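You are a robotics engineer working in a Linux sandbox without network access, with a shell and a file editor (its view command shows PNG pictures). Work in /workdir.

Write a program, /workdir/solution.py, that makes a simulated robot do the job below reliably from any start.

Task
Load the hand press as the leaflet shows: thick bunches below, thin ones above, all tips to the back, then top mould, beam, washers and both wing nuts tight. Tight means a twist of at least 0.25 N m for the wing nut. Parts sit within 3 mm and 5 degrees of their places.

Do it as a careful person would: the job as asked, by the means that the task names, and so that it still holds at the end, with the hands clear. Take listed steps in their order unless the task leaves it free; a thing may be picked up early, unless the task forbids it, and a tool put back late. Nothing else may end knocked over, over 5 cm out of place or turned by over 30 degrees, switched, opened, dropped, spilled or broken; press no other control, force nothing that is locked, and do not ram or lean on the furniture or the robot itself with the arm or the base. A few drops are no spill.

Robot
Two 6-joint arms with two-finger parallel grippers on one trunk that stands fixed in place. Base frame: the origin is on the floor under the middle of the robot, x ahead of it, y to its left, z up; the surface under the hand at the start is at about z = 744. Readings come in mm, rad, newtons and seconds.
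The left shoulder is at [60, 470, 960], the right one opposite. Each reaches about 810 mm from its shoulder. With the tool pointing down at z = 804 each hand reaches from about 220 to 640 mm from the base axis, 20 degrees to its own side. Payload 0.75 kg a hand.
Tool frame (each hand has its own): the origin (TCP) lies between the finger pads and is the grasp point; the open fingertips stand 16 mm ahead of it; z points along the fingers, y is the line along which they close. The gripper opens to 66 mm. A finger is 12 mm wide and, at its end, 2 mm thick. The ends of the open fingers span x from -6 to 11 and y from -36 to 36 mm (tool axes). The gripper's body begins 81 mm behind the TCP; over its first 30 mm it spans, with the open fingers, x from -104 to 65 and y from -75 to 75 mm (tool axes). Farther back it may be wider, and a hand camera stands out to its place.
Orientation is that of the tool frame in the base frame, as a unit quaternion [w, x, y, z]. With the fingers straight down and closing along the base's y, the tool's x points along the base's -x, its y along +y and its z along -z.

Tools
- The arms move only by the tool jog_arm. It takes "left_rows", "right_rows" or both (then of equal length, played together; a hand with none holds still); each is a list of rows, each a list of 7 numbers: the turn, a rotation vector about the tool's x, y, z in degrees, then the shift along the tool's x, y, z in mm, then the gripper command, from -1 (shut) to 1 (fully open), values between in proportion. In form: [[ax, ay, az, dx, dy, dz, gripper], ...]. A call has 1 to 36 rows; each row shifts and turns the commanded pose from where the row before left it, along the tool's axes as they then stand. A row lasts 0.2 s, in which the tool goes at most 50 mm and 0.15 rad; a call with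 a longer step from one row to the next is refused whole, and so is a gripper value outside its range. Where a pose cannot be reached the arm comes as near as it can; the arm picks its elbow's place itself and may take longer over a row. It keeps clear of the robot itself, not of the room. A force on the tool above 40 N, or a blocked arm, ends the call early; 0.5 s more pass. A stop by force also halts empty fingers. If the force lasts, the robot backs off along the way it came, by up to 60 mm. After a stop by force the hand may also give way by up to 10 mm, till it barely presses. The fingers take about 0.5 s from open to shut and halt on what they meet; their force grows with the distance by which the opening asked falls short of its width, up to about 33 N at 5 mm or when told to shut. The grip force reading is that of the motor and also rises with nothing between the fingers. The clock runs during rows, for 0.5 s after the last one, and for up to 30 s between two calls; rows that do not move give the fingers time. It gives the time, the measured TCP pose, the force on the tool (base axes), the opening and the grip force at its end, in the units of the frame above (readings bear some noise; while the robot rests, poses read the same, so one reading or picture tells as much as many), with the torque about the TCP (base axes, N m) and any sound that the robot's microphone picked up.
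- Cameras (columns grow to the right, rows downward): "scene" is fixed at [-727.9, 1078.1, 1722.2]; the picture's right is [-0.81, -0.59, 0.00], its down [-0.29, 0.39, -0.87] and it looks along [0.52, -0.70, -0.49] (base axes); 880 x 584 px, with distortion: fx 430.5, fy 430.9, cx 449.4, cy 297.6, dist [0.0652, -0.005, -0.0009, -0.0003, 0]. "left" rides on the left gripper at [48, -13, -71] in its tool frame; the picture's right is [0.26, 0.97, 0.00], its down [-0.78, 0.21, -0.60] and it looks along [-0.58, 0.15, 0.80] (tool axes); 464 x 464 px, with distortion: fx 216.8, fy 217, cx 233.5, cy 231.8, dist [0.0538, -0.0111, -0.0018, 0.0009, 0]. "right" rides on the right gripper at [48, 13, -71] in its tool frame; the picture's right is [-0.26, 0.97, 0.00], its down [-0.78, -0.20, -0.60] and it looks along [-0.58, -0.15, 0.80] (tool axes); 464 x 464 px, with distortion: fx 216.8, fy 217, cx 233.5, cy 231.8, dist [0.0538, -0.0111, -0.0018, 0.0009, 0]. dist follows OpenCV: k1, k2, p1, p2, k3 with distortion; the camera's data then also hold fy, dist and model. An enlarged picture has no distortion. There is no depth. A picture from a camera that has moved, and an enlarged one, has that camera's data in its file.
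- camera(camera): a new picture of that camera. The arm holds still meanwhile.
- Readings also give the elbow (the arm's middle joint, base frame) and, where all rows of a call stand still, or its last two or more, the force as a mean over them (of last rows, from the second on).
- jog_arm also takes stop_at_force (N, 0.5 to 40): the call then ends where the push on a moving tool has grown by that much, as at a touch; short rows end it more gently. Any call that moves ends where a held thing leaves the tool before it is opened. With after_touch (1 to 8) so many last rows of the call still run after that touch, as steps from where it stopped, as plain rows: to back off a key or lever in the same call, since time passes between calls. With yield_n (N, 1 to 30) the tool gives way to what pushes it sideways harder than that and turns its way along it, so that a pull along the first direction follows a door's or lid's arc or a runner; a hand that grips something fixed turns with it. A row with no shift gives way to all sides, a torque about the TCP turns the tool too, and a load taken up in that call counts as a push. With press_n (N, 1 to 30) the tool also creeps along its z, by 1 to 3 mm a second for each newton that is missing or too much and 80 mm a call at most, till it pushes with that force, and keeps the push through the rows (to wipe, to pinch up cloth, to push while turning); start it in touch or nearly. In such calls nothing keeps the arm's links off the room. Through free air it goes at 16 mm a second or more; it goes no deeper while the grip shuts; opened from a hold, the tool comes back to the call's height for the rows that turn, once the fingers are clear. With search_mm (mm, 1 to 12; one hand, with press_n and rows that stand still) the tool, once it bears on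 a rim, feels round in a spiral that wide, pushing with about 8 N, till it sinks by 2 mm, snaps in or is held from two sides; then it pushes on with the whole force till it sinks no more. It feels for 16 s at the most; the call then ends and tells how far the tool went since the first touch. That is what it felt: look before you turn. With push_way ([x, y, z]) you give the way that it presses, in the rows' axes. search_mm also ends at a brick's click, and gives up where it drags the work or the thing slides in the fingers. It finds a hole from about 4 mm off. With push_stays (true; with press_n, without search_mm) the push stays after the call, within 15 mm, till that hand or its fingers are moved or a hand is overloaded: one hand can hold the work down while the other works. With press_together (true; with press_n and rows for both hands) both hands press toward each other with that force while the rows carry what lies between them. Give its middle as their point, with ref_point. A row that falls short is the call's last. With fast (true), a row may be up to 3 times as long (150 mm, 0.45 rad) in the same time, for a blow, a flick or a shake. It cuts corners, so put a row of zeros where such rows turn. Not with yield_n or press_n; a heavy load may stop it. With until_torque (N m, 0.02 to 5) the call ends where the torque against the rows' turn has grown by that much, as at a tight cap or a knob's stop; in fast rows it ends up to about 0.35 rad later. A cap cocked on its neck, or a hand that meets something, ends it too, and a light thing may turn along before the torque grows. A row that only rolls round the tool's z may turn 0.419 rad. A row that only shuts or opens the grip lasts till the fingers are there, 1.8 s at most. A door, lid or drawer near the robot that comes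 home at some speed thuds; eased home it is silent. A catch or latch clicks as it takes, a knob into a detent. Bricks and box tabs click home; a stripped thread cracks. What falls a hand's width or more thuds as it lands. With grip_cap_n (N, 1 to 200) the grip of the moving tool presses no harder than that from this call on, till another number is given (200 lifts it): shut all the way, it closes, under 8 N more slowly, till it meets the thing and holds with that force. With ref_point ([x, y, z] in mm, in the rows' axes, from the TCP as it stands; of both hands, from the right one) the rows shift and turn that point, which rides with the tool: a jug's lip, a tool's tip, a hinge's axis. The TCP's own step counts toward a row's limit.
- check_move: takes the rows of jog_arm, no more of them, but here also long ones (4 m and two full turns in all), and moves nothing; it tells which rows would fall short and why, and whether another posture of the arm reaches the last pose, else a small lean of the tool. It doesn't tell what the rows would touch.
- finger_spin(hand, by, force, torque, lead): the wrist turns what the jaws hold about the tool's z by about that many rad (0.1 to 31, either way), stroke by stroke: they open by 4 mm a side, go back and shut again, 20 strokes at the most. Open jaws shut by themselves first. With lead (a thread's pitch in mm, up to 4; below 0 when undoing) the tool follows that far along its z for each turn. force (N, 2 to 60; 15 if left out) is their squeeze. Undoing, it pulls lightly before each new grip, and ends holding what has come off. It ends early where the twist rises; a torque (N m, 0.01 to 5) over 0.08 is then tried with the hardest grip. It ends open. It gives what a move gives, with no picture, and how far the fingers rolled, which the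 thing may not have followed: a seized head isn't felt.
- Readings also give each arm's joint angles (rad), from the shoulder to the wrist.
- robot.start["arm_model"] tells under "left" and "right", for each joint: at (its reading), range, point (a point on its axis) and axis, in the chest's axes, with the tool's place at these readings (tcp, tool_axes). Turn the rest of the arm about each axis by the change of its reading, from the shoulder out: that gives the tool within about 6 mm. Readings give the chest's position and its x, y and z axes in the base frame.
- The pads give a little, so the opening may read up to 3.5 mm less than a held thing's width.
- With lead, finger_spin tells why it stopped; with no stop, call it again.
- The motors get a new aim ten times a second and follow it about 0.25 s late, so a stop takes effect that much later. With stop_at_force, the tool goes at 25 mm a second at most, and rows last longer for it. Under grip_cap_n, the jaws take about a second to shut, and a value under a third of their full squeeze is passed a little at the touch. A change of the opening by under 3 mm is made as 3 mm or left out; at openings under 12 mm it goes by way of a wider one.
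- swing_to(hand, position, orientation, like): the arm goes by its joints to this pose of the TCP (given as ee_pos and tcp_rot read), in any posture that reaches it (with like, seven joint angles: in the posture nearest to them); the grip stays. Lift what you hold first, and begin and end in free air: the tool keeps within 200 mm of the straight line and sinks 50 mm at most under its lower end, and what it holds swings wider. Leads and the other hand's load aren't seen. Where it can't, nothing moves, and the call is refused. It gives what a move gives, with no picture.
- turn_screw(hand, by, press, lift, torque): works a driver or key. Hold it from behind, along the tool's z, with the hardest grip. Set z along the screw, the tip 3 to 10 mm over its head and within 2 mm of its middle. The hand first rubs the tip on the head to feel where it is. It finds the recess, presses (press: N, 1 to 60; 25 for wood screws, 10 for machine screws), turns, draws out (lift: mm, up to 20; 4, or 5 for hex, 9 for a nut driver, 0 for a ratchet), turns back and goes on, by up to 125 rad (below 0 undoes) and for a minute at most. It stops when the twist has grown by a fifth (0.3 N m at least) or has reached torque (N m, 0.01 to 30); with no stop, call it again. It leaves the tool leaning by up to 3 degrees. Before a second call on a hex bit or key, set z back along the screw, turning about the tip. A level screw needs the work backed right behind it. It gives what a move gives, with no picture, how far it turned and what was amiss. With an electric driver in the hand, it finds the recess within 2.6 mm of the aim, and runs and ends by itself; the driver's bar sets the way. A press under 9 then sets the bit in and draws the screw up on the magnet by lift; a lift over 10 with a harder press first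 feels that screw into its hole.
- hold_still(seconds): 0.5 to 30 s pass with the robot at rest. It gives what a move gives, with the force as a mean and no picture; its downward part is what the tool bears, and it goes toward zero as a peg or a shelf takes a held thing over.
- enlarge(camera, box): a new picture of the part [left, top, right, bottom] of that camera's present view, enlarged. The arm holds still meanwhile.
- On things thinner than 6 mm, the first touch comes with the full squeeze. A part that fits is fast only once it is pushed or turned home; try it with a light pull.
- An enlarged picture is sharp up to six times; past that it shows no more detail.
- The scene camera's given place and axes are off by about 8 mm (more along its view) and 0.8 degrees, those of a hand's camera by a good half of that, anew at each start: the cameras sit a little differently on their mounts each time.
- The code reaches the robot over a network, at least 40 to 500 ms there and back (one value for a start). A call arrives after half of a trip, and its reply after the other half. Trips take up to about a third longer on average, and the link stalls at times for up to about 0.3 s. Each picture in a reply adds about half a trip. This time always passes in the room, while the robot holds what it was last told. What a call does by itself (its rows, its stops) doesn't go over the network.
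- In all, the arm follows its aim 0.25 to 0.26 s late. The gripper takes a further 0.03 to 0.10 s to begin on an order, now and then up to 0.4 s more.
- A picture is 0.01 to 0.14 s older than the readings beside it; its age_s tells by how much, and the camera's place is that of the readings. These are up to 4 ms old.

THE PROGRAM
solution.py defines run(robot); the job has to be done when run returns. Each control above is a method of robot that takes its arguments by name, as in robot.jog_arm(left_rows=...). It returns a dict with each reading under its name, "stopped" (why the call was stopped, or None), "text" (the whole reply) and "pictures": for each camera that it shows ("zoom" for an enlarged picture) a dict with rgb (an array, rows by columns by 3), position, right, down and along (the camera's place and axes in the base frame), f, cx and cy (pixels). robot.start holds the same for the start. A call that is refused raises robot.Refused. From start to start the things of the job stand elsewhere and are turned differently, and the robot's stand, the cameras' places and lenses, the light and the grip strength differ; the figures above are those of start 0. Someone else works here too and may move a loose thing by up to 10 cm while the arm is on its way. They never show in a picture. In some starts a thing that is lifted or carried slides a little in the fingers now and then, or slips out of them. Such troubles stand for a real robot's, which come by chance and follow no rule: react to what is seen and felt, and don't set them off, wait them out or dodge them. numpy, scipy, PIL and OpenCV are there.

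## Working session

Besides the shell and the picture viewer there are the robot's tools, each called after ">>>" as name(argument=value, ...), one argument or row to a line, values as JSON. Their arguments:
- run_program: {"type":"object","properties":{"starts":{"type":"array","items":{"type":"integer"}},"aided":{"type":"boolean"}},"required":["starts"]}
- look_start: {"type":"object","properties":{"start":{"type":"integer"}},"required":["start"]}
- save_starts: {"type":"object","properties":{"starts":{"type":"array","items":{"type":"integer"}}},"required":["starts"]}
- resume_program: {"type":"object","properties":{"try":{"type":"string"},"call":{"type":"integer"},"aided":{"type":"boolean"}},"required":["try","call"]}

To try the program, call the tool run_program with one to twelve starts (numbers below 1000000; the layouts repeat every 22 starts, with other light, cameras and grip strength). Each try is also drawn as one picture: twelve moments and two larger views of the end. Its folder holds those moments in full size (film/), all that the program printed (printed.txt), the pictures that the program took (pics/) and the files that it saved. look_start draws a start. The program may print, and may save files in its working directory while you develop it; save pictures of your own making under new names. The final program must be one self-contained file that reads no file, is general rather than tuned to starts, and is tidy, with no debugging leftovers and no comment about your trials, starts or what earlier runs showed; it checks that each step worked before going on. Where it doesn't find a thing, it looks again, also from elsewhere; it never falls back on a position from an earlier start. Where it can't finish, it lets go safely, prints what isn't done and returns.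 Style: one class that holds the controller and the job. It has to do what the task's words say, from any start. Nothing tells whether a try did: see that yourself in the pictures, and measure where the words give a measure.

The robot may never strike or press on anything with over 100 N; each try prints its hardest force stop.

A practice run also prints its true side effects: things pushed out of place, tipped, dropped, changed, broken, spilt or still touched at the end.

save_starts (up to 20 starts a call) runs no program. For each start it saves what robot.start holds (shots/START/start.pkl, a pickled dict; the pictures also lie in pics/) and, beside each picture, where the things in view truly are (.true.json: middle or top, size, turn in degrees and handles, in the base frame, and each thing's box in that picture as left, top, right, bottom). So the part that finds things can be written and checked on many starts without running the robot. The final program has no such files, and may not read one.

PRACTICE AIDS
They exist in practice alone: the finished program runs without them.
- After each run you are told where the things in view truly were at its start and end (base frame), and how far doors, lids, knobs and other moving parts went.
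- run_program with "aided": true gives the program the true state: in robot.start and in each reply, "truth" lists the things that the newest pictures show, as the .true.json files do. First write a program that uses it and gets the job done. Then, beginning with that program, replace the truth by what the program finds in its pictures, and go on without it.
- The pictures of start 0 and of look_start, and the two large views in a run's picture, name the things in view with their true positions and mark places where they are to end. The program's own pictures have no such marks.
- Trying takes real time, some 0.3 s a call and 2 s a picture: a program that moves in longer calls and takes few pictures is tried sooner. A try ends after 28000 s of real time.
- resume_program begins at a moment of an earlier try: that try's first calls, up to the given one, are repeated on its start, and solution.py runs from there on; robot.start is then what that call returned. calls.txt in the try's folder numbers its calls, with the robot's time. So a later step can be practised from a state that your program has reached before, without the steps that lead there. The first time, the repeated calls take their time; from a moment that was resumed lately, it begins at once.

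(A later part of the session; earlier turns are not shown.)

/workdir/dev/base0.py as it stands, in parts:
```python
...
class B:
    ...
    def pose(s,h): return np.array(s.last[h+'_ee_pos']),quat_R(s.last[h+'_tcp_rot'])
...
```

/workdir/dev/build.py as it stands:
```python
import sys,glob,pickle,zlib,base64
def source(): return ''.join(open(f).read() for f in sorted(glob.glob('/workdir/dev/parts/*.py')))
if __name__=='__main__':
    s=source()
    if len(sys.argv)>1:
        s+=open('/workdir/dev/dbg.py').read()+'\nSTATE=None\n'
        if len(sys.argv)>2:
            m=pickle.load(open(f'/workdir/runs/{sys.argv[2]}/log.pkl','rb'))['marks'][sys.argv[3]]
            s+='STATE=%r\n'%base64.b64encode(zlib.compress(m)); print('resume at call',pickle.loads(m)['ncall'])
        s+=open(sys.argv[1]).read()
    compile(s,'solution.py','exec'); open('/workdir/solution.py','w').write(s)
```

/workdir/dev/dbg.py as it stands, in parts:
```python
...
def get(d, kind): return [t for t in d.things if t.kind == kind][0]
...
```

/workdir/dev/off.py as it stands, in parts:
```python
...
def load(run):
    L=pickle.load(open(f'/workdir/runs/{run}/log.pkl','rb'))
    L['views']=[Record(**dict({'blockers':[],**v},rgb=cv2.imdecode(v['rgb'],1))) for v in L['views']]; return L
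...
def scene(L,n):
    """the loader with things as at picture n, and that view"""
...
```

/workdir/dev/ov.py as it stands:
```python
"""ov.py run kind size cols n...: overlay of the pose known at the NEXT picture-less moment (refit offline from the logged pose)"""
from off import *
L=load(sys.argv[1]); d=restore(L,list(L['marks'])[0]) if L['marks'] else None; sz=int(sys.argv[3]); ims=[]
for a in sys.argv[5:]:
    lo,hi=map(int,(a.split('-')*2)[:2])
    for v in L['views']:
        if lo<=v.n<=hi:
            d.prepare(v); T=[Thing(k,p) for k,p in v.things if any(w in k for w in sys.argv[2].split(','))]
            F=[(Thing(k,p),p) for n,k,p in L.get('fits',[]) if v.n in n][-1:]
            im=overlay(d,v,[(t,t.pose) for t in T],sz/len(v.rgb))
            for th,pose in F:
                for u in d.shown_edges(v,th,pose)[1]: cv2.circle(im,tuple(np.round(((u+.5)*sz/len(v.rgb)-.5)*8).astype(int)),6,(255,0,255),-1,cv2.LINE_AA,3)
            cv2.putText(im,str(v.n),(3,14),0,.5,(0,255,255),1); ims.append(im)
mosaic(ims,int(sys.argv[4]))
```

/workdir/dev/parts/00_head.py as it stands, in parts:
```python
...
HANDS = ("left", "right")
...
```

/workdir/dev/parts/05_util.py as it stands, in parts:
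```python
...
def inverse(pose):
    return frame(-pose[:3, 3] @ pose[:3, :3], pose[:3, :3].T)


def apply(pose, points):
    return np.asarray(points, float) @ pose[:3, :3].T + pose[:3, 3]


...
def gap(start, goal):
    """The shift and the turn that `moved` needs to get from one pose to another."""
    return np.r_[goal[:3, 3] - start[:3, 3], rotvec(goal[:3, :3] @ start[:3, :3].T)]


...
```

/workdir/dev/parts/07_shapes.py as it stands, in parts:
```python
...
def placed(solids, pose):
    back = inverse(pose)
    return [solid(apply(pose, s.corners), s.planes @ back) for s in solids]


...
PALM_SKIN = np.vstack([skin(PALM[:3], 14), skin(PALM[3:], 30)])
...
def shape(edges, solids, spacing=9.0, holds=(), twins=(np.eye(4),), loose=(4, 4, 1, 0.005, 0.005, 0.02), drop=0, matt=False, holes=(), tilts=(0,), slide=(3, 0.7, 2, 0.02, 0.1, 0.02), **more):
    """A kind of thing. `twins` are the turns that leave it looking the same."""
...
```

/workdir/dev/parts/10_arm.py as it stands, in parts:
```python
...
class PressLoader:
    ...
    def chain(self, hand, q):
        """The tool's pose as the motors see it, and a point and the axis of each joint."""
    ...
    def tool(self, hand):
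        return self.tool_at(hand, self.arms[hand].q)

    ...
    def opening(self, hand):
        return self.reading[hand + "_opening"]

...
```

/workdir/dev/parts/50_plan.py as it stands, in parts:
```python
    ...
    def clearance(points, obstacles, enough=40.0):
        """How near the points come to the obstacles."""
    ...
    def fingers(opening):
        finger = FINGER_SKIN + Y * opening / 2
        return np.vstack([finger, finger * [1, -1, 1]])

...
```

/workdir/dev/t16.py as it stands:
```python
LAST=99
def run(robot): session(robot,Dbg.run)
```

>>> run_program(
  starts=[17,4,12,8,3,19,5,2,18,1,10,7],
  aided=true,
)

```text
start 17: the program ran to its end; ended at 592 s after 256 calls; force stops 0; side effects: none; picture: runs/035_start17/film.png
truly, at the start (base frame, mm): middle mould middle [419.0, 121.0, 745.0], turned -88.0 degrees; top mould middle [748.0, 539.0, 748.0], turned 81.0 degrees; press beam middle [587.0, 499.0, 741.0], turned -97.0 degrees; thick bunch middle [571.0, -122.0, 750.0], turned 0.0 degrees; thick bunch middle [571.0, -158.0, 750.0], turned 0.0 degrees; thick bunch middle [691.0, -54.0, 742.0], turned -101.0 degrees; thick bunch middle [365.0, -396.0, 742.0], turned -147.0 degrees; thick bunch middle [637.0, -435.0, 742.0], turned 49.0 degrees; thick bunch middle [571.0, -302.0, 750.0], turned 180.0 degrees; thin bunch middle [407.0, -118.0, 748.0], turned 177.0 degrees; thin bunch middle [404.0, -154.0, 748.0], turned -3.0 degrees; thin bunch middle [402.0, -190.0, 748.0], turned -3.0 degrees; thin bunch middle [286.0, -308.0, 740.0], turned -90.0 degrees; thin bunch middle [398.0, -262.0, 748.0], turned -3.0 degrees; thin bunch middle [396.0, -298.0, 748.0], turned -3.0 degrees; press washer middle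 [374.0, 404.0, 749.0], turned -94.0 degrees
truly, at the end (base frame, mm): middle mould middle [427.0, 121.0, 745.0], turned -85.0 degrees; top mould middle [748.0, 539.0, 748.0], turned 81.0 degrees; press beam middle [587.0, 499.0, 741.0], turned -97.0 degrees; thick bunch middle [608.0, 117.0, 767.0], turned -3.0 degrees; thick bunch middle [612.0, 187.0, 767.0], turned -3.0 degrees; thick bunch middle [433.0, 69.0, 764.0], turned -176.0 degrees; thick bunch middle [365.0, -396.0, 742.0], turned -147.0 degrees; thick bunch middle [606.0, 82.0, 767.0], turned -3.0 degrees; thick bunch middle [610.0, 152.0, 767.0], turned -3.0 degrees; thin bunch middle [407.0, -118.0, 748.0], turned 177.0 degrees; thin bunch middle [404.0, -154.0, 748.0], turned -3.0 degrees; thin bunch middle [402.0, -190.0, 748.0], turned -3.0 degrees; thin bunch middle [286.0, -308.0, 740.0], turned -90.0 degrees; thin bunch middle [398.0, -262.0, 748.0], turned -3.0 degrees; thin bunch middle [396.0, -298.0, 748.0], turned -3.0 degrees; press washer middle [374.0, 404.0, 749.0], turned -94.0 degrees
=type(dt))
TypeError: unsupported operand type(s) for -: 'NoneType' and 'float'

start 4: the program ran to its end; ended at 861 s after 379 calls; force stops 0; side effects: none; picture: runs/035_start4/film.png
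truly, at the start (base frame, mm): middle mould middle [345.0, 57.0, 749.0], turned -84.0 degrees; top mould middle [542.0, 510.0, 752.0], turned -84.0 degrees; press beam middle [382.0, 485.0, 745.0], turned -87.0 degrees; thick bunch middle [558.0, -164.0, 754.0], turned 6.0 degrees; thick bunch middle [570.0, -103.0, 746.0], turned 174.0 degrees; thick bunch middle [604.0, -417.0, 746.0], turned -158.0 degrees; thick bunch middle [569.0, -272.0, 754.0], turned 6.0 degrees; thick bunch middle [573.0, -308.0, 754.0], turned 6.0 degrees; thick bunch middle [577.0, -343.0, 754.0], turned -174.0 degrees; thin bunch middle [393.0, -470.0, 744.0], turned -46.0 degrees; thin bunch middle [364.0, -217.0, 752.0], turned 2.0 degrees; thin bunch middle [365.0, -253.0, 752.0], turned 2.0 degrees; thin bunch middle [366.0, -289.0, 752.0], turned -178.0 degrees; thin bunch middle [394.0, -127.0, 744.0], turned 176.0 degrees; thin bunch middle [368.0, -361.0, 752.0], turned 2.0 degrees; press washer middle [294.0, 384.0, 753.0], turned -85.0 degrees
truly, at the end (base frame, mm): middle mould middle [344.0, 59.0, 749.0], turned -84.0 degrees; top mould middle [542.0, 510.0, 752.0], turned -84.0 degrees; press beam middle [382.0, 485.0, 745.0], turned -87.0 degrees; thick bunch middle [541.0, 98.0, 771.0], turned 6.0 degrees; thick bunch middle [548.0, 28.0, 771.0], turned 6.0 degrees; thick bunch middle [560.0, -6.0, 774.0], turned 6.0 degrees; thick bunch middle [534.0, 168.0, 771.0], turned 6.0 degrees; thick bunch middle [537.0, 133.0, 771.0], turned 6.0 degrees; thick bunch middle [545.0, 63.0, 771.0], turned 6.0 degrees; thin bunch middle [393.0, -470.0, 744.0], turned -46.0 degrees; thin bunch middle [364.0, -217.0, 752.0], turned 2.0 degrees; thin bunch middle [365.0,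 -253.0, 752.0], turned 2.0 degrees; thin bunch middle [366.0, -289.0, 752.0], turned -178.0 degrees; thin bunch middle [394.0, -127.0, 744.0], turned 176.0 degrees; thin bunch middle [368.0, -361.0, 752.0], turned 2.0 degrees; press washer middle [294.0, 384.0, 753.0], turned -85.0 degrees
Stopped: no free way for the arm. Not done: loading a thick bunch, loading a middle mould, loading a thin bunch, loading a thin bunch, loading a thin bunch, loading a thin bunch, loading a thin bunch, loading a thin bunch, loading a top mould, loading a beam, loading a washer, loading a washer, loading a wing nut, loading a wing nut, tightening the wing nuts.
The hands are not clear: no free way for the arm.

start 12: the program ran to its end; ended at 2069 s after 939 calls; force stops 2, the hardest at 40 N; side effects: none; picture: runs/035_start12/film.png
truly, at the start (base frame, mm): middle mould middle [452.0, 102.0, 748.0], turned -103.0 degrees; top mould middle [713.0, 441.0, 751.0], turned -108.0 degrees; press beam middle [569.0, 465.0, 744.0], turned -103.0 degrees; thick bunch middle [411.0, -113.0, 745.0], turned 170.0 degrees; thick bunch middle [598.0, -138.0, 745.0], turned -3.0 degrees; thick bunch middle [573.0, -324.0, 753.0], turned -8.0 degrees; thick bunch middle [500.0, -442.0, 745.0], turned 69.0 degrees; thick bunch middle [413.0, -437.0, 745.0], turned -112.0 degrees; thick bunch middle [565.0, -359.0, 753.0], turned 172.0 degrees; thin bunch middle [413.0, -154.0, 751.0], turned 172.0 degrees; thin bunch middle [408.0, -190.0, 751.0], turned -8.0 degrees; thin bunch middle [403.0, -226.0, 751.0], turned -8.0 degrees; thin bunch middle [397.0, -261.0, 751.0], turned 172.0 degrees; thin bunch middle [392.0, -297.0, 751.0], turned -8.0 degrees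; thin bunch middle [387.0, -332.0, 751.0], turned -8.0 degrees; press washer middle [454.0, 391.0, 752.0], turned -98.0 degrees
truly, at the end (base frame, mm): middle mould middle [638.0, 60.0, 784.0], turned -99.0 degrees; top mould middle [638.0, 61.0, 814.0], turned -98.0 degrees; press beam middle [605.0, 109.0, 841.0], turned 104.0 degrees; press washer middle [454.0, 391.0, 752.0], turned -98.0 degrees; press washer middle [446.0, 336.0, 752.0], turned -98.0 degrees; wing nut middle [436.0, 549.0, 750.0], turned 83.0 degrees; wing nut middle [395.0, 399.0, 747.0], turned -59.0 degrees; wing nut board middle [460.0, 430.0, 744.0], turned -98.0 degrees; thin bunch board middle [398.0, -247.0, 741.0], turned -98.0 degrees; thick bunch board middle [578.0, -270.0, 742.0], turned -99.0 degrees
Stopped: the beam has moved. Not done: loading a beam, loading a washer, loading a washer, loading a wing nut, loading a wing nut, tightening the wing nuts.

start 8: the program ran to its end; ended at 2055 s after 908 calls; force stops 0; side effects: none; picture: runs/035_start8/film.png
truly, at the start (base frame, mm): middle mould middle [452.0, -10.0, 750.0], turned -98.0 degrees; top mould middle [738.0, 398.0, 754.0], turned 83.0 degrees; press beam middle [529.0, 347.0, 747.0], turned -102.0 degrees; thick bunch middle [666.0, -241.0, 751.0], turned 25.0 degrees; thick bunch middle [596.0, -321.0, 756.0], turned -5.0 degrees; thick bunch middle [394.0, -526.0, 748.0], turned -10.0 degrees; thick bunch middle [488.0, -258.0, 756.0], turned 96.0 degrees; thick bunch middle [586.0, -429.0, 756.0], turned -5.0 degrees; thick bunch middle [583.0, -464.0, 756.0], turned 175.0 degrees; thin bunch middle [309.0, -346.0, 745.0], turned -95.0 degrees; thin bunch middle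 [417.0, -305.0, 753.0], turned -5.0 degrees; thin bunch middle [413.0, -341.0, 753.0], turned -5.0 degrees; thin bunch middle [327.0, -119.0, 745.0], turned -100.0 degrees; thin bunch middle [407.0, -413.0, 753.0], turned -5.0 degrees; thin bunch middle [404.0, -448.0, 753.0], turned -5.0 degrees; press washer middle [428.0, 277.0, 755.0], turned -95.0 degrees
truly, at the end (base frame, mm): middle mould middle [602.0, -27.0, 796.0], turned -96.0 degrees; top mould middle [738.0, 398.0, 754.0], turned 83.0 degrees; press beam middle [529.0, 347.0, 747.0], turned -102.0 degrees; thick bunch middle [624.0, -129.0, 773.0], turned -5.0 degrees; thin bunch middle [309.0, -346.0, 745.0], turned -95.0 degrees; thin bunch middle [417.0, -305.0, 754.0], turned -5.0 degrees; thin bunch middle [413.0, -341.0, 754.0], turned -5.0 degrees; thin bunch middle [327.0, -119.0, 745.0], turned -100.0 degrees; thin bunch middle [407.0, -413.0, 754.0], turned -5.0 degrees; thin bunch middle [404.0, -448.0, 754.0], turned -5.0 degrees; press washer middle [428.0, 277.0, 755.0], turned -95.0 degrees; press washer middle [424.0, 222.0, 755.0], turned -95.0 degrees; wing nut middle [440.0, 493.0, 749.0], turned -179.0 degrees; wing nut middle [658.0, 170.0, 749.0], turned -5.0 degrees; thin bunch board middle [412.0, -359.0, 744.0], turned -95.0 degrees; wing nut board middle [432.0, 317.0, 747.0], turned -95.0 degrees
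Stopped: the middle mould is nowhere to be seen. Not done: loading a middle mould, loading a thin bunch, loading a thin bunch, loading a thin bunch, loading a thin bunch, loading a thin bunch, loading a thin bunch, loading a top mould, loading a beam, loading a washer, loading a washer, loading a wing nut, loading a wing nut, tightening the wing nuts.

start 3: the program ran to its end; ended at 1382 s after 500 calls; force stops 0; side effects: none; picture: runs/035_start3/film.png
truly, at the start (base frame, mm): middle mould middle [388.0, 60.0, 759.0], turned -102.0 degrees; top mould middle [631.0, 360.0, 763.0], turned 82.0 degrees; press beam middle [510.0, 431.0, 756.0], turned -106.0 degrees; thick bunch middle [579.0, -242.0, 764.0], turned 177.0 degrees; thick bunch middle [500.0, -268.0, 764.0], turned -13.0 degrees; thick bunch middle [528.0, -521.0, 756.0], turned 20.0 degrees; thick bunch middle [484.0, -339.0, 764.0], turned -13.0 degrees; thick bunch middle [311.0, -469.0, 756.0], turned -25.0 degrees; thick bunch middle [469.0, -409.0, 764.0], turned 167.0 degrees; thin bunch middle [337.0, -184.0, 762.0], turned 172.0 degrees; thin bunch middle [229.0, -179.0, 754.0], turned 87.0 degrees; thin bunch middle [327.0, -255.0, 762.0], turned -8.0 degrees; thin bunch middle [535.0, -187.0, 754.0], turned -12.0 degrees; thin bunch middle [317.0, -326.0, 762.0], turned -8.0 degrees; thin bunch middle [192.0, -338.0, 754.0], turned -97.0 degrees; press washer middle [411.0, 346.0, 763.0], turned -103.0 degrees
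truly, at the end (base frame, mm): middle mould middle [570.0, 3.0, 795.0], turned -102.0 degrees; top mould middle [631.0, 360.0, 763.0], turned 82.0 degrees; press beam middle [510.0, 431.0, 756.0], turned -106.0 degrees; thin bunch middle [581.0, 54.0, 807.0], turned -12.0 degrees; thin bunch middle [229.0, -179.0, 754.0], turned 87.0 degrees; thin bunch middle [588.0, 89.0, 807.0], turned -12.0 degrees; thin bunch middle [535.0, -187.0, 754.0], turned -12.0 degrees; thin bunch middle [574.0, 20.0, 807.0], turned -12.0 degrees; thin bunch middle [192.0, -338.0, 754.0], turned -97.0 degrees; press washer middle [411.0, 346.0, 763.0], turned -103.0 degrees; press washer middle [399.0, 293.0, 763.0], turned -103.0 degrees; wing nut middle [475.0, 598.0, 758.0], turned 84.0 degrees; wing nut middle [411.0, 595.0, 758.0], turned -99.0 degrees; thick bunch board middle [488.0, -322.0, 753.0], turned -102.0 degrees; thin bunch board middle [324.0, -275.0, 752.0], turned -98.0 degrees; wing nut board middle [420.0, 385.0, 756.0], turned -103.0 degrees
Stopped: the fingers missed the thin bunch. Not done: loading a thin bunch, loading a thin bunch, loading a thin bunch, loading a top mould, loading a beam, loading a washer, loading a washer, loading a wing nut, loading a wing nut, tightening the wing nuts.

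start 19: the program ran to its end; ended at 3344 s after 1239 calls; force stops 15, the hardest at 40 N; side effects: none; picture: runs/035_start19/film.png
truly, at the start (base frame, mm): middle mould middle [375.0, 23.0, 744.0], turned -83.0 degrees; top mould middle [636.0, 417.0, 748.0], turned -154.0 degrees; press beam middle [405.0, 398.0, 741.0], turned -96.0 degrees; thick bunch middle [552.0, -198.0, 749.0], turned 0.0 degrees; thick bunch middle [552.0, -234.0, 749.0], turned 0.0 degrees; thick bunch middle [440.0, -440.0, 741.0], turned 9.0 degrees; thick bunch middle [389.0, -532.0, 741.0], turned 24.0 degrees; thick bunch middle [545.0, -376.0, 749.0], turned -89.0 degrees; thick bunch middle [714.0, -408.0, 741.0], turned -29.0 degrees; thin bunch middle [374.0, -216.0, 747.0], turned -179.0 degrees; thin bunch middle [375.0, -252.0, 747.0], turned 1.0 degrees; thin bunch middle [275.0, -397.0, 739.0], turned 89.0 degrees; thin bunch middle [376.0, -324.0, 747.0], turned -179.0 degrees; thin bunch middle [377.0, -360.0, 747.0], turned 1.0 degrees; thin bunch middle [378.0, -396.0, 747.0], turned 1.0 degrees; press washer middle [319.0, 304.0, 748.0], turned -88.0 degrees
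truly, at the end (base frame, mm): middle mould middle [557.0, 34.0, 780.0], turned -89.0 degrees; top mould middle [556.0, 34.0, 810.0], turned -88.0 degrees; press beam middle [557.0, 34.0, 837.0], turned -88.0 degrees; press washer middle [560.0, -97.0, 848.0], turned 148.0 degrees; wing nut middle [554.0, 165.0, 861.0], turned 22.0 degrees; wing nut middle [561.0, -97.0, 861.0], turned 13.0 degrees; wing nut board middle [317.0, 344.0, 740.0], turned -88.0 degrees; thin bunch board middle [376.0, -305.0, 737.0], turned -89.0 degrees; thick bunch board middle [552.0, -288.0, 738.0], turned -90.0 degrees
The press is loaded and both wing nuts are tight.

start 5: the program ran to its end; ended at 3473 s after 1252 calls; force stops 31, the hardest at 40 N; side effects: none; picture: runs/035_start5/film.png
truly, at the start (base frame, mm): middle mould middle [411.0, 102.0, 746.0], turned -99.0 degrees; top mould middle [744.0, 518.0, 750.0], turned 154.0 degrees; press beam middle [497.0, 506.0, 743.0], turned -96.0 degrees; thick bunch middle [541.0, -132.0, 751.0], turned -9.0 degrees; thick bunch middle [629.0, -217.0, 743.0], turned -99.0 degrees; thick bunch middle [587.0, -85.0, 743.0], turned -6.0 degrees; thick bunch middle [524.0, -239.0, 751.0], turned -9.0 degrees; thick bunch middle [284.0, -379.0, 743.0], turned -20.0 degrees; thick bunch middle [511.0, -403.0, 743.0], turned -68.0 degrees; thin bunch middle [363.0, -104.0, 749.0], turned 171.0 degrees; thin bunch middle [358.0, -140.0, 749.0], turned -9.0 degrees; thin bunch middle [352.0, -175.0, 749.0], turned -9.0 degrees; thin bunch middle [346.0, -211.0, 749.0], turned 171.0 degrees; thin bunch middle [341.0, -247.0, 749.0], turned -9.0 degrees; thin bunch middle [403.0, -357.0, 741.0],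 turned 80.0 degrees; press washer middle [396.0, 442.0, 750.0], turned -91.0 degrees
truly, at the end (base frame, mm): middle mould middle [588.0, 108.0, 782.0], turned -99.0 degrees; top mould middle [588.0, 108.0, 812.0], turned -99.0 degrees; press beam middle [588.0, 108.0, 839.0], turned 81.0 degrees; press washer middle [610.0, 237.0, 850.0], turned 21.0 degrees; press washer middle [568.0, -22.0, 850.0], turned -37.0 degrees; wing nut middle [569.0, -21.0, 863.0], turned -88.0 degrees; wing nut middle [609.0, 238.0, 863.0], turned 143.0 degrees; wing nut board middle [397.0, 482.0, 743.0], turned -91.0 degrees; thin bunch board middle [349.0, -192.0, 739.0], turned -99.0 degrees; thick bunch board middle [527.0, -220.0, 740.0], turned -99.0 degrees
The press is loaded and both wing nuts are tight.

start 2: the program ran to its end; ended at 1805 s after 681 calls; force stops 45, the hardest at 40 N; side effects: none; picture: runs/035_start2/film.png
truly, at the start (base frame, mm): middle mould middle [390.0, 78.0, 743.0], turned -101.0 degrees; top mould middle [699.0, 461.0, 747.0], turned -180.0 degrees; press beam middle [469.0, 449.0, 740.0], turned -83.0 degrees; thick bunch middle [590.0, -102.0, 740.0], turned -169.0 degrees; thick bunch middle [571.0, -178.0, 748.0], turned -2.0 degrees; thick bunch middle [570.0, -214.0, 748.0], turned 178.0 degrees; thick bunch middle [414.0, -209.0, 749.0], turned -2.0 degrees; thick bunch middle [567.0, -286.0, 748.0], turned -2.0 degrees; thick bunch middle [566.0, -322.0, 748.0], turned 178.0 degrees; thin bunch middle [392.0, -136.0, 746.0], turned 178.0 degrees; thin bunch middle [391.0, -172.0, 746.0], turned -2.0 degrees; thin bunch middle [397.0, -422.0, 738.0], turned 165.0 degrees; thin bunch middle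 [280.0, -343.0, 738.0], turned -93.0 degrees; thin bunch middle [388.0, -280.0, 746.0], turned -2.0 degrees; thin bunch middle [386.0, -316.0, 746.0], turned -2.0 degrees; press washer middle [370.0, 410.0, 747.0], turned -92.0 degrees
truly, at the end (base frame, mm): middle mould middle [591.0, 103.0, 779.0], turned -92.0 degrees; top mould middle [700.0, 454.0, 747.0], turned -180.0 degrees; press beam middle [469.0, 449.0, 740.0], turned -83.0 degrees; thin bunch middle [590.0, 86.0, 792.0], turned -2.0 degrees; thin bunch middle [590.0, 121.0, 792.0], turned -2.0 degrees; thin bunch middle [684.0, 17.0, 791.0], turned 2.0 degrees; thin bunch middle [590.0, 51.0, 792.0], turned -2.0 degrees; thin bunch middle [592.0, 156.0, 792.0], turned -2.0 degrees; thin bunch middle [592.0, 191.0, 792.0], turned -2.0 degrees; press washer middle [370.0, 410.0, 747.0], turned -92.0 degrees; press washer middle [368.0, 355.0, 747.0], turned -92.0 degrees; wing nut middle [374.0, 540.0, 750.0], turned -80.0 degrees; wing nut middle [363.0, 636.0, 742.0], turned 86.0 degrees; wing nut board middle [371.0, 450.0, 740.0], turned -92.0 degrees; thin bunch board middle [389.0, -227.0, 737.0], turned -92.0 degrees
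Stopped: stopped in row 2 (left hand): the force on the tool passed its limit at 40 N (the readings are from after the stop); the commanded pose is now the measured one. Not done: loading a top mould, loading a beam, loading a washer, loading a washer, loading a wing nut, loading a wing nut, tightening the wing nuts.

start 18: the program ran to its end; ended at 1503 s after 648 calls; force stops 36, the hardest at 40 N; side effects: none; picture: runs/035_start18/film.png
truly, at the start (base frame, mm): middle mould middle [430.0, 39.0, 756.0], turned -92.0 degrees; top mould middle [651.0, 472.0, 760.0], turned 94.0 degrees; press beam middle [517.0, 408.0, 753.0], turned -89.0 degrees; thick bunch middle [604.0, -210.0, 761.0], turned -2.0 degrees; thick bunch middle [671.0, -170.0, 753.0], turned -2.0 degrees; thick bunch middle [602.0, -282.0, 761.0], turned 178.0 degrees; thick bunch middle [743.0, -455.0, 753.0], turned -44.0 degrees; thick bunch middle [600.0, -354.0, 761.0], turned -2.0 degrees; thick bunch middle [599.0, -390.0, 761.0], turned 178.0 degrees; thin bunch middle [424.0, -205.0, 759.0], turned 178.0 degrees; thin bunch middle [423.0, -241.0, 759.0], turned -2.0 degrees; thin bunch middle [439.0, -162.0, 751.0], turned 172.0 degrees; thin bunch middle [421.0, -313.0, 759.0], turned 178.0 degrees; thin bunch middle [447.0, -488.0, 751.0], turned -53.0 degrees; thin bunch middle [330.0, -451.0, 751.0], turned -99.0 degrees; press washer middle [415.0, 382.0, 760.0], turned -91.0 degrees
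truly, at the end (base frame, mm): middle mould middle [619.0, 34.0, 792.0], turned -92.0 degrees; top mould middle [649.0, 473.0, 760.0], turned 95.0 degrees; press beam middle [516.0, 407.0, 753.0], turned -88.0 degrees; thin bunch middle [620.0, 51.0, 805.0], turned -2.0 degrees; thin bunch middle [621.0, 86.0, 805.0], turned -2.0 degrees; thin bunch middle [617.0, -19.0, 805.0], turned -2.0 degrees; thin bunch middle [621.0, 121.0, 805.0], turned -2.0 degrees; thin bunch middle [618.0, 16.0, 805.0], turned -2.0 degrees; thin bunch middle [616.0, -53.0, 805.0], turned -2.0 degrees; press washer middle [415.0, 382.0, 760.0], turned -91.0 degrees; press washer middle [414.0, 327.0, 760.0], turned -91.0 degrees; wing nut middle [340.0, 378.0, 755.0], turned 46.0 degrees; wing nut board middle [415.0, 422.0, 753.0], turned -91.0 degrees; thin bunch board middle [421.0, -296.0, 750.0], turned -92.0 degrees; thick bunch board middle [601.0, -300.0, 750.0], turned -92.0 degrees
Stopped: stopped in row 6 (left hand): the force on the tool passed its limit at 40 N (the readings are from after the stop); the commanded pose is now the measured one. Not done: loading a top mould, loading a beam, loading a washer, loading a washer, loading a wing nut, loading a wing nut, tightening the wing nuts.

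start 1: the program ran to its end; ended at 1969 s after 866 calls; force stops 3, the hardest at 40 N; side effects: none; picture: runs/035_start1/film.png
truly, at the start (base frame, mm): middle mould middle [374.0, 61.0, 744.0], turned -91.0 degrees; top mould middle [644.0, 465.0, 748.0], turned 96.0 degrees; press beam middle [461.0, 433.0, 741.0], turned -91.0 degrees; thick bunch middle [599.0, -142.0, 741.0], turned 4.0 degrees; thick bunch middle [550.0, -229.0, 749.0], turned -4.0 degrees; thick bunch middle [548.0, -265.0, 749.0], turned 176.0 degrees; thick bunch middle [627.0, -468.0, 741.0], turned 155.0 degrees; thick bunch middle [543.0, -337.0, 749.0], turned -4.0 degrees; thick bunch middle [247.0, -346.0, 741.0], turned -107.0 degrees; thin bunch middle [356.0, -144.0, 739.0], turned 177.0 degrees; thin bunch middle [332.0, -216.0, 747.0], turned -8.0 degrees; thin bunch middle [418.0, -454.0, 739.0], turned 24.0 degrees; thin bunch middle [366.0, -290.0, 747.0], turned 176.0 degrees; thin bunch middle [363.0, -326.0, 747.0], turned -4.0 degrees; thin bunch middle [361.0, -362.0, 747.0], turned -4.0 degrees; press washer middle [368.0, 381.0, 748.0], turned -93.0 degrees
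truly, at the end (base frame, mm): middle mould middle [576.0, 50.0, 780.0], turned -94.0 degrees; top mould middle [576.0, 50.0, 810.0], turned -94.0 degrees; press beam middle [578.0, 50.0, 837.0], turned -94.0 degrees; press washer middle [585.0, 182.0, 848.0], turned -26.0 degrees; wing nut middle [623.0, 234.0, 739.0], turned 168.0 degrees; wing nut middle [586.0, 181.0, 862.0], turned 101.0 degrees; wing nut board middle [370.0, 421.0, 741.0], turned -93.0 degrees; thin bunch board middle [367.0, -272.0, 738.0], turned -94.0 degrees; thick bunch board middle [546.0, -285.0, 738.0], turned -94.0 degrees
Stopped: no hand can bring the wing nut to its place. Not done: loading a wing nut, tightening the wing nuts.

start 10: the program ran to its end; ended at 1509 s after 535 calls; force stops 30, the hardest at 40 N; side effects: none; picture: runs/035_start10/film.png
truly, at the start (base frame, mm): middle mould middle [361.0, 146.0, 758.0], turned -100.0 degrees; top mould middle [701.0, 494.0, 762.0], turned 2.0 degrees; press beam middle [439.0, 503.0, 755.0], turned -90.0 degrees; thick bunch middle [573.0, -92.0, 763.0], turned 1.0 degrees; thick bunch middle [412.0, -386.0, 755.0], turned -127.0 degrees; thick bunch middle [574.0, -164.0, 763.0], turned -179.0 degrees; thick bunch middle [561.0, -381.0, 755.0], turned -126.0 degrees; thick bunch middle [576.0, -236.0, 763.0], turned 1.0 degrees; thick bunch middle [576.0, -272.0, 763.0], turned -179.0 degrees; thin bunch middle [383.0, -106.0, 761.0], turned 179.0 degrees; thin bunch middle [382.0, -142.0, 761.0], turned -1.0 degrees; thin bunch middle [381.0, -178.0, 761.0], turned -1.0 degrees; thin bunch middle [380.0, -214.0, 761.0], turned 179.0 degrees; thin bunch middle [379.0, -250.0, 761.0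], turned -1.0 degrees; thin bunch middle [316.0, -392.0, 753.0], turned -69.0 degrees; press washer middle [326.0, 477.0, 763.0], turned -98.0 degrees
truly, at the end (base frame, mm): middle mould middle [553.0, 130.0, 794.0], turned -93.0 degrees; top mould middle [701.0, 494.0, 762.0], turned 2.0 degrees; press beam middle [439.0, 503.0, 755.0], turned -90.0 degrees; thin bunch middle [385.0, -104.0, 761.0], turned 179.0 degrees; thin bunch middle [381.0, -140.0, 762.0], turned -2.0 degrees; thin bunch middle [380.0, -176.0, 762.0], turned -2.0 degrees; thin bunch middle [379.0, -211.0, 762.0], turned 178.0 degrees; thin bunch middle [379.0, -247.0, 762.0], turned -2.0 degrees; thin bunch middle [316.0, -392.0, 753.0], turned -69.0 degrees; press washer middle [326.0, 477.0, 763.0], turned -98.0 degrees; press washer middle [318.0, 422.0, 763.0], turned -98.0 degrees; wing nut middle [567.0, 363.0, 757.0], turned 135.0 degrees; wing nut middle [362.0, 591.0, 765.0], turned 8.0 degrees; wing nut board middle [331.0, 516.0, 755.0], turned -98.0 degrees; thin bunch board middle [380.0, -193.0, 752.0], turned -92.0 degrees
Stopped: stopped in row 4 (left hand): the force on the tool passed its limit at 40 N (the readings are from after the stop); the commanded pose is now the measured one. Not done: loading a thin bunch, loading a thin bunch, loading a thin bunch, loading a thin bunch, loading a thin bunch, loading a thin bunch, loading a top mould, loading a beam, loading a washer, loading a washer, loading a wing nut, loading a wing nut, tightening the wing nuts.

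start 7: the program ran to its end; ended at 3273 s after 1204 calls; force stops 19, the hardest at 40 N; side effects: none; picture: runs/035_start7/film.png
truly, at the start (base frame, mm): middle mould middle [362.0, 120.0, 746.0], turned 95.0 degrees; top mould middle [669.0, 509.0, 750.0], turned -169.0 degrees; press beam middle [445.0, 495.0, 743.0], turned -75.0 degrees; thick bunch middle [534.0, -129.0, 751.0], turned 8.0 degrees; thick bunch middle [539.0, -165.0, 751.0], turned 8.0 degrees; thick bunch middle [544.0, -200.0, 751.0], turned -172.0 degrees; thick bunch middle [510.0, -411.0, 743.0], turned 158.0 degrees; thick bunch middle [553.0, -272.0, 751.0], turned 8.0 degrees; thick bunch middle [716.0, -243.0, 743.0], turned 20.0 degrees; thin bunch middle [367.0, -115.0, 749.0], turned -177.0 degrees; thin bunch middle [368.0, -151.0, 749.0], turned 3.0 degrees; thin bunch middle [370.0, -187.0, 749.0], turned 3.0 degrees; thin bunch middle [372.0, -223.0, 749.0], turned -177.0 degrees; thin bunch middle [341.0, -411.0, 741.0], turned 143.0 degrees; thin bunch middle [375.0, -295.0, 749.0], turned 3.0 degrees; press washer middle [280.0, 405.0, 750.0], turned -94.0 degrees
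truly, at the end (base frame, mm): middle mould middle [543.0, 127.0, 782.0], turned -86.0 degrees; top mould middle [543.0, 128.0, 812.0], turned -86.0 degrees; press beam middle [544.0, 128.0, 839.0], turned 94.0 degrees; press washer middle [553.0, -3.0, 850.0], turned 155.0 degrees; press washer middle [534.0, 258.0, 850.0], turned 134.0 degrees; wing nut middle [535.0, 258.0, 864.0], turned 53.0 degrees; wing nut middle [553.0, -3.0, 864.0], turned -175.0 degrees; wing nut board middle [283.0, 445.0, 743.0], turned -94.0 degrees; thin bunch board middle [371.0, -202.0, 740.0], turned -87.0 degrees; thick bunch board middle [546.0, -217.0, 740.0], turned -82.0 degrees
The press is loaded and both wing nuts are tight.
```

```bash
cd /workdir/dev; cp -r parts /tmp/parts035; ./lg 035_start17 | tail -32 | cut -c1-130; echo; ./lg 035_start4 | tail -32
```

```text
 try: body(d)
 ~~~~^^^
 File "solution.py", line 1923, in run
 self.insist(self.load, self.insist(self.next_thing, kind), self.press.pose @ place)
 ~~~~~~~~~~~^^^^^^^^^^^^^^^^^^^^^^^^^^^^^^^^^^^^^^^^^^^^^^^^^^^^^^^^^^^^^^^^^^^^^^^^
 File "solution.py", line 1907, in insist
 return step(*arguments)
 File "solution.py", line 1885, in load
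 if not any(self.advance(thing, goal) for _ in range(5)):
 ~~~^^^^^^^^^^^^^^^^^^^^^^^^^^^^^^^^^^^^^^^^^^^^^
 File "solution.py", line 1885, in <genexpr>
 if not any(self.advance(thing, goal) for _ in range(5)):
 ~~~~~~~~~~~~^^^^^^^^^^^^^
 File "solution.py", line 1839, in advance
 views = self.inspect(hand, thing, near)
 File "solution.py", line 1532, in inspect
 self.seek(hand, thing, missed)
 ~~~~~~~~~^^^^^^^^^^^^^^^^^^^^^
 File "solution.py", line 1546, in seek
 views, span = self.look_round(), np.inf
 ~~~~~~~~~~~~~~~^^
 File "solution.py", line 1340, in look_round
 count = max(self.row_count(hand, self.arms[hand].q, goals[hand]) for hand in HANDS)
 File "solution.py", line 1340, in <genexpr>
 count = max(self.row_count(hand, self.arms[hand].q, goals[hand]) for hand in HANDS)
 ~~~~~~~~~~~~~~^^^^^^^^^^^^^^^^^^^^^^^^^^^^^^^^^^^^^^
 File "solution.py", line 644, in row_count
 poses = [self.chain(hand, q)[0] for q in np.linspace(start, goal, 7)]
 ~~~~~~~~~~~^^^^^^^^^^^^^^^^
 delta = np.subtract(stop, start, dtype=type(dt))
TypeError: unsupported operand type(s) for -: 'NoneType' and 'float'

[320] at put 0 [0.2 2.1 2.3 6.2 -1.6 3.5] [35.13 -0.34]
[328] inspect thick bunch 0.78 105 [-0.44 1.3 1.67] 0.59 47.1
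[328] plan left 25.45 True [0 -1.28 14.32] [346.5 5.6 769 96.4 -40.7 -3.2]
[330] hover 1.0 33 [0.74 0.68 1.6] [-24.99 10.17]
[332] at grasp [0.26 0.7 0.33 0.01 0 -0]
[333] shut 19.9 6.2
[339] hold 0.69 61 [0.9 0.1 -0.5 -4.8 5.3 -2.5] [0.4 0.3 0.5 18.4 5.6 4.2]
[344] at put 8 [-0.5 1.1 7.7 3.3 -51 5.1] [-30.76 -10.27]
[348] SEAT thick bunch 0.96 46 0.28 [-0.7 -0.6 -0.2 7.5 -0.1 -4.4]
[348] MARK 5
[353] inspect thick bunch 0.98 131 [-0.77 -0.17 -0.61] 0.56 51.58
[353] plan right 42.3 True [0 -5.57 11.5] [599.7 -417.1 746.4 112.4 4.5 -4]
[355] hover 0.9 54 [0.55 0 -0.15] [7.62 -9.64]
[358] at grasp [-0.73 -0.33 -0.79 0 0.01 -0]
[359] shut 19.9 7.1
[365] hold 0.73 77 [-0.2 0 -0.6 -0.5 -16.8 11.8] [0.4 0.3 0.4 19 4.6 2.8]
[374] at put 10 [9.5 -3.1 22.2 25.4 -71.5 -26.6] [11.37 -30.88]
[378] SEAT thick bunch 0.78 69 6.81 [0.2 7.9 3.4 51.4 16 -3.8]
[378] TROUBLE the thick bunch is not in its place
[379] TROUBLE no free way for the arm
[379] TROUBLE no free way for the arm
[379] TROUBLE no free way for the arm
[379] TROUBLE no free way for the arm
[379] TROUBLE no free way for the arm
[379] TROUBLE no free way for the arm
[379] TROUBLE no free way for the arm
[379] TROUBLE no free way for the arm
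[379] TROUBLE no free way for the arm
[379] TROUBLE no free way for the arm
[379] TROUBLE no free way for the arm
[379] TROUBLE no free way for the arm
[379] TROUBLE no free way for the arm
```

```bash
cd /workdir/dev; ./lg 035_start17 "^\[" | awk '/MARK 3/{f=1} f' | grep -v "at grasp" | head -70; ./lg 035_start17 "TROUB|MARK"
```

```text
[161] MARK 3
[167] inspect thick bunch 0.97 135 [0.05 0.75 -1.5] 0.59 47.0
[167] plan right 42.06 False [0 -8.22 10.8] [638 -425.8 741.7 -40 -5.5 -1.8]
[169] hover 0.93 65 [-0.28 0.02 -0.45] [21.41 0.56]
[172] shut 19.8 6.5
[177] at put 0 [-0.7 0 0.6 -3.3 -4.3 -0.5] [21.23 0.2]
[184] inspect thick bunch 0.86 119 [-0.13 -0.17 0.81] 0.61 44.08
[184] plan left 22.12 True [0 -8.79 10.1] [417 39.2 763.4 -86.9 4.7 -4.7]
[186] hover 0.87 61 [-1.25 -0.03 -0.28] [27.65 -0.21]
[189] shut 19.8 5.7
[194] hold 0.67 80 [-1 0.2 0.4 -0.6 4 -3.2] [0.3 0.3 0.5 19 3.1 1.8]
[198] at put 8 [-1.3 1.3 7.1 -4.8 -50.7 5.6] [30.24 10.02]
[202] SEAT thick bunch 0.88 66 0.9 [0.2 -0.9 0.5 4.8 -21.4 -1.5]
[202] MARK 4
[209] inspect thick bunch 0.73 82 [0.31 -0.6 -0.3] 0.56 42.97
[209] plan right 132.28 False [0 46.49 13.54] [687.5 -43.7 741.9 170 -18.5 9.1]
[211] hover 0.63 26 [0.28 -0.58 -0.39] [-47.48 -11.03]
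[216] shut 17.0 5.5
[226] at put 0 [2.5 -1.3 0 1.8 -0.9 -0.7] [-49.06 0.1]
[233] inspect thick bunch 0.44 59 [0.28 -1.06 1.62] 0.62 45.79
[239] inspect thick bunch 0.46 62 [2.4 0.08 -1.11] 0.62 45.45
[256] Traceback (most recent call last):
[32] MARK 0
[72] MARK 1
[117] MARK 2
[161] MARK 3
[202] MARK 4
```

```bash
cd /workdir/dev; ./py ov.py 035_start17 "thick,middle" 300 4 207-239
```

```text
(no output)
```

View /tmp/m.png

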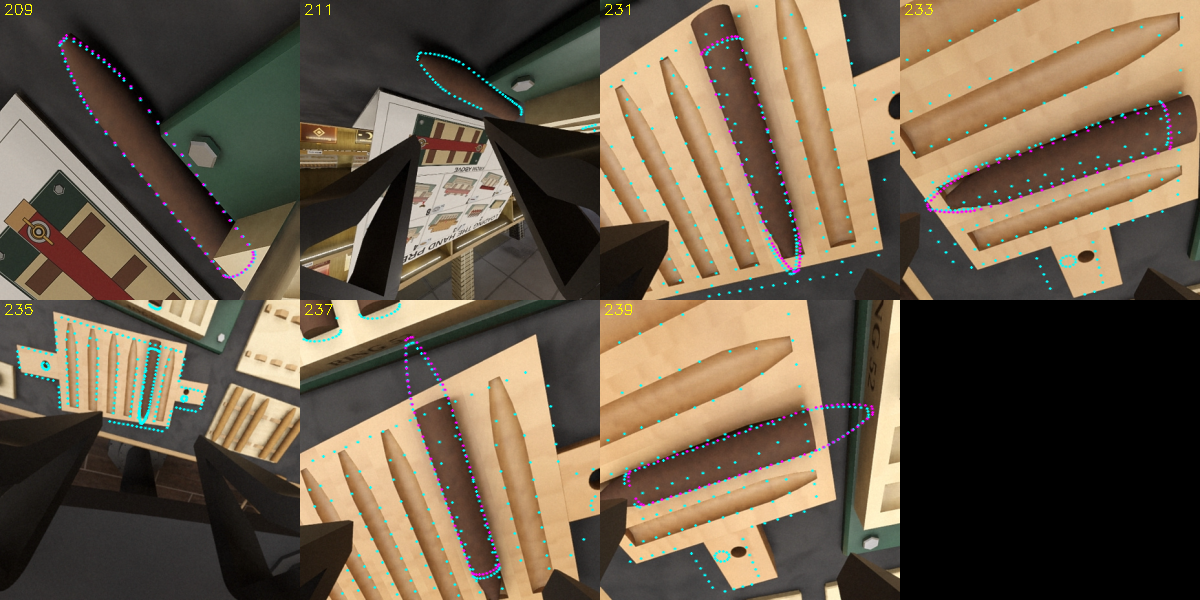

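```bash
cd /workdir/dev; cat > w1.py <<'E'
"""w1.py run lo hi: per call tool pose in press frame, room, nearest thing"""
from off import *
L=load(sys.argv[1]); lo,hi=map(int,sys.argv[2:4])
n0=[v.n for v in L['views'] if v.n<=lo][-1]; d,v=scene(L,n0); prev={h:d.arms[h].q.copy() for h in HANDS}
for e in L['log']:
    if n0<e['n']<=hi:
        d.reading=e['r'] if 'left_ee_pos' in e['r'] else d.reading
        for h in HANDS: d.arms[h].q=e['q'][h]
        for h in HANDS:
            if np.abs(e['q'][h]-prev[h]).max()>.002 and e['n']>=lo:
                T=d.tool(h); q=e['q'][h]; P=apply(T,np.vstack([d.fingers(d.opening(h)),PALM_SKIN]))
                who=sorted((round(d.clearance(P,placed(x.shape.solids,x.pose)),1),x.kind) for x in d.things)[:2]
                g=gap(d.chain(h,q)[0],e['cmd'][h])
                print(e['n'],h[0],apply(inverse(d.press.pose),T[:3,3]).round(),'z',(T[:3,2]@d.press.pose[:3,:3]).round(1),'q',q,'cmd',g[:3].round(),'F',np.round(d.reading[h+'_wrist_force']),d.opening(h),*[f'{k[:6]}:{c}' for c,k in who if c<25],'STOP' if e['r'].get('stopped') else '')
            prev[h]=e['q'][h].copy()
E
cat > w1 <<'E'
#!/bin/bash
/workdir/dev/py w1.py "$@" | sed -E 's/ +/ /g; s/\[ /[/g; s/ \]/]/g; s/\. / /g; s/\.\]/]/g; s/-0 /0 /g; s/ 0\./ ./g; s/-0\./-./g'
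E
chmod +x w1; ./w1 035_start4 359 380; ./py ov.py 035_start4 "thick,press" 300 4 363-380
```

```text
359 r [497 13 20] z [0.2 -.1 -1] q [0.19 1.02 .94 -.23 1.26 -.19] cmd [3 -1 6] F [-2 0 3] 19.9 thick :-.1 
360 r [497 13 54] z [0.2 -.1 -1] q [0.19 .97 .93 -.23 1.33 -.21] cmd [10 2 27] F [4 0 -8] 19.9 thick :18.9 
361 r [103 -6 290] z [-.7 .3 -.6] q [0.61 .7 .86 -2.52 -.99 .38] cmd [-1 1 28] F [13 10 -3] 19.9 
362 r [95 2 94] z [-.5 .2 -.8] q [0.65 1.07 .67 -2.74 -1.02 .35] cmd [-5 5 -1] F [8 5 6] 19.9 press:-2.2 
363 l [-22 12 208] z [0.7 -.1 -.7] q [0.45 .74 1.03 .75 1.12 1.14] cmd [4 -4 13] F [-18 9 -0] 66.1 
366 r [97 3 69] z [-.5 .2 -.8] q [0.66 1.08 .74 -2.75 -.93 .32] cmd [-3 7 3] F [6 1 9] 19.9 press:-1.5 
367 r [97 3 65] z [-.5 .2 -.8] q [0.66 1.09 .74 -2.75 -.92 .32] cmd [-3 7 7] F [12 6 10] 19.9 press:-1.8 thick :24.5 
368 r [97 3 65] z [-.5 .2 -.8] q [0.66 1.09 .74 -2.75 -.92 .32] cmd [-2 9 11] F [-16 -17 8] 19.9 press:-1.7 thick :24.5 
369 r [97 3 66] z [-.5 .2 -.8] q [0.66 1.09 .75 -2.75 -.92 .33] cmd [-3 7 7] F [15 7 13] 19.9 press:-1.6 thick :24.7 
370 r [97 3 65] z [-.5 .2 -.8] q [0.66 1.09 .74 -2.75 -.92 .33] cmd [-2 9 11] F [-14 -17 9] 19.9 press:-1.6 thick :24.7 
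371 r [97 4 65] z [-.5 .2 -.8] q [0.66 1.08 .75 -2.75 -.91 .33] cmd [-2 8 1] F [-13 -17 20] 19.9 press:-1.8 thick :24.3 
372 r [97 4 65] z [-.5 .2 -.8] q [0.66 1.09 .74 -2.75 -.92 .33] cmd [-2 9 3] F [-17 -21 24] 19.9 press:-1.6 thick :24.2 
373 r [96 4 65] z [-.5 .2 -.8] q [0.66 1.09 .74 -2.74 -.91 .32] cmd [-4 6 -2] F [-2 -10 31] 19.9 press:-1.5 thick :23.8 
374 r [97 4 66] z [-.5 .2 -.8] q [0.66 1.07 .79 -2.74 -.86 .31] cmd [-6 9 19] F [22 8 16] 19.9 press:-2.0 thick :24.4 
375 r [94 4 67] z [-.5 .2 -.8] q [0.67 1.07 .79 -2.74 -.86 .32] cmd [-5 7 17] F [16 5 16] 25.9 press:-2.2 thick :23.5 
376 r [93 3 68] z [-.5 .2 -.8] q [0.67 1.07 .78 -2.75 -.87 .33] cmd [7 5 52] F [11 1 -6] 26.9 press:-2.6 thick :23.5 
379 l [-433 -147 291] z [0 .1 -1] q [-.1 -.3 2.01 0 1.3 1.14] cmd [0 1 7] F [10 1 2] 66.1 
```

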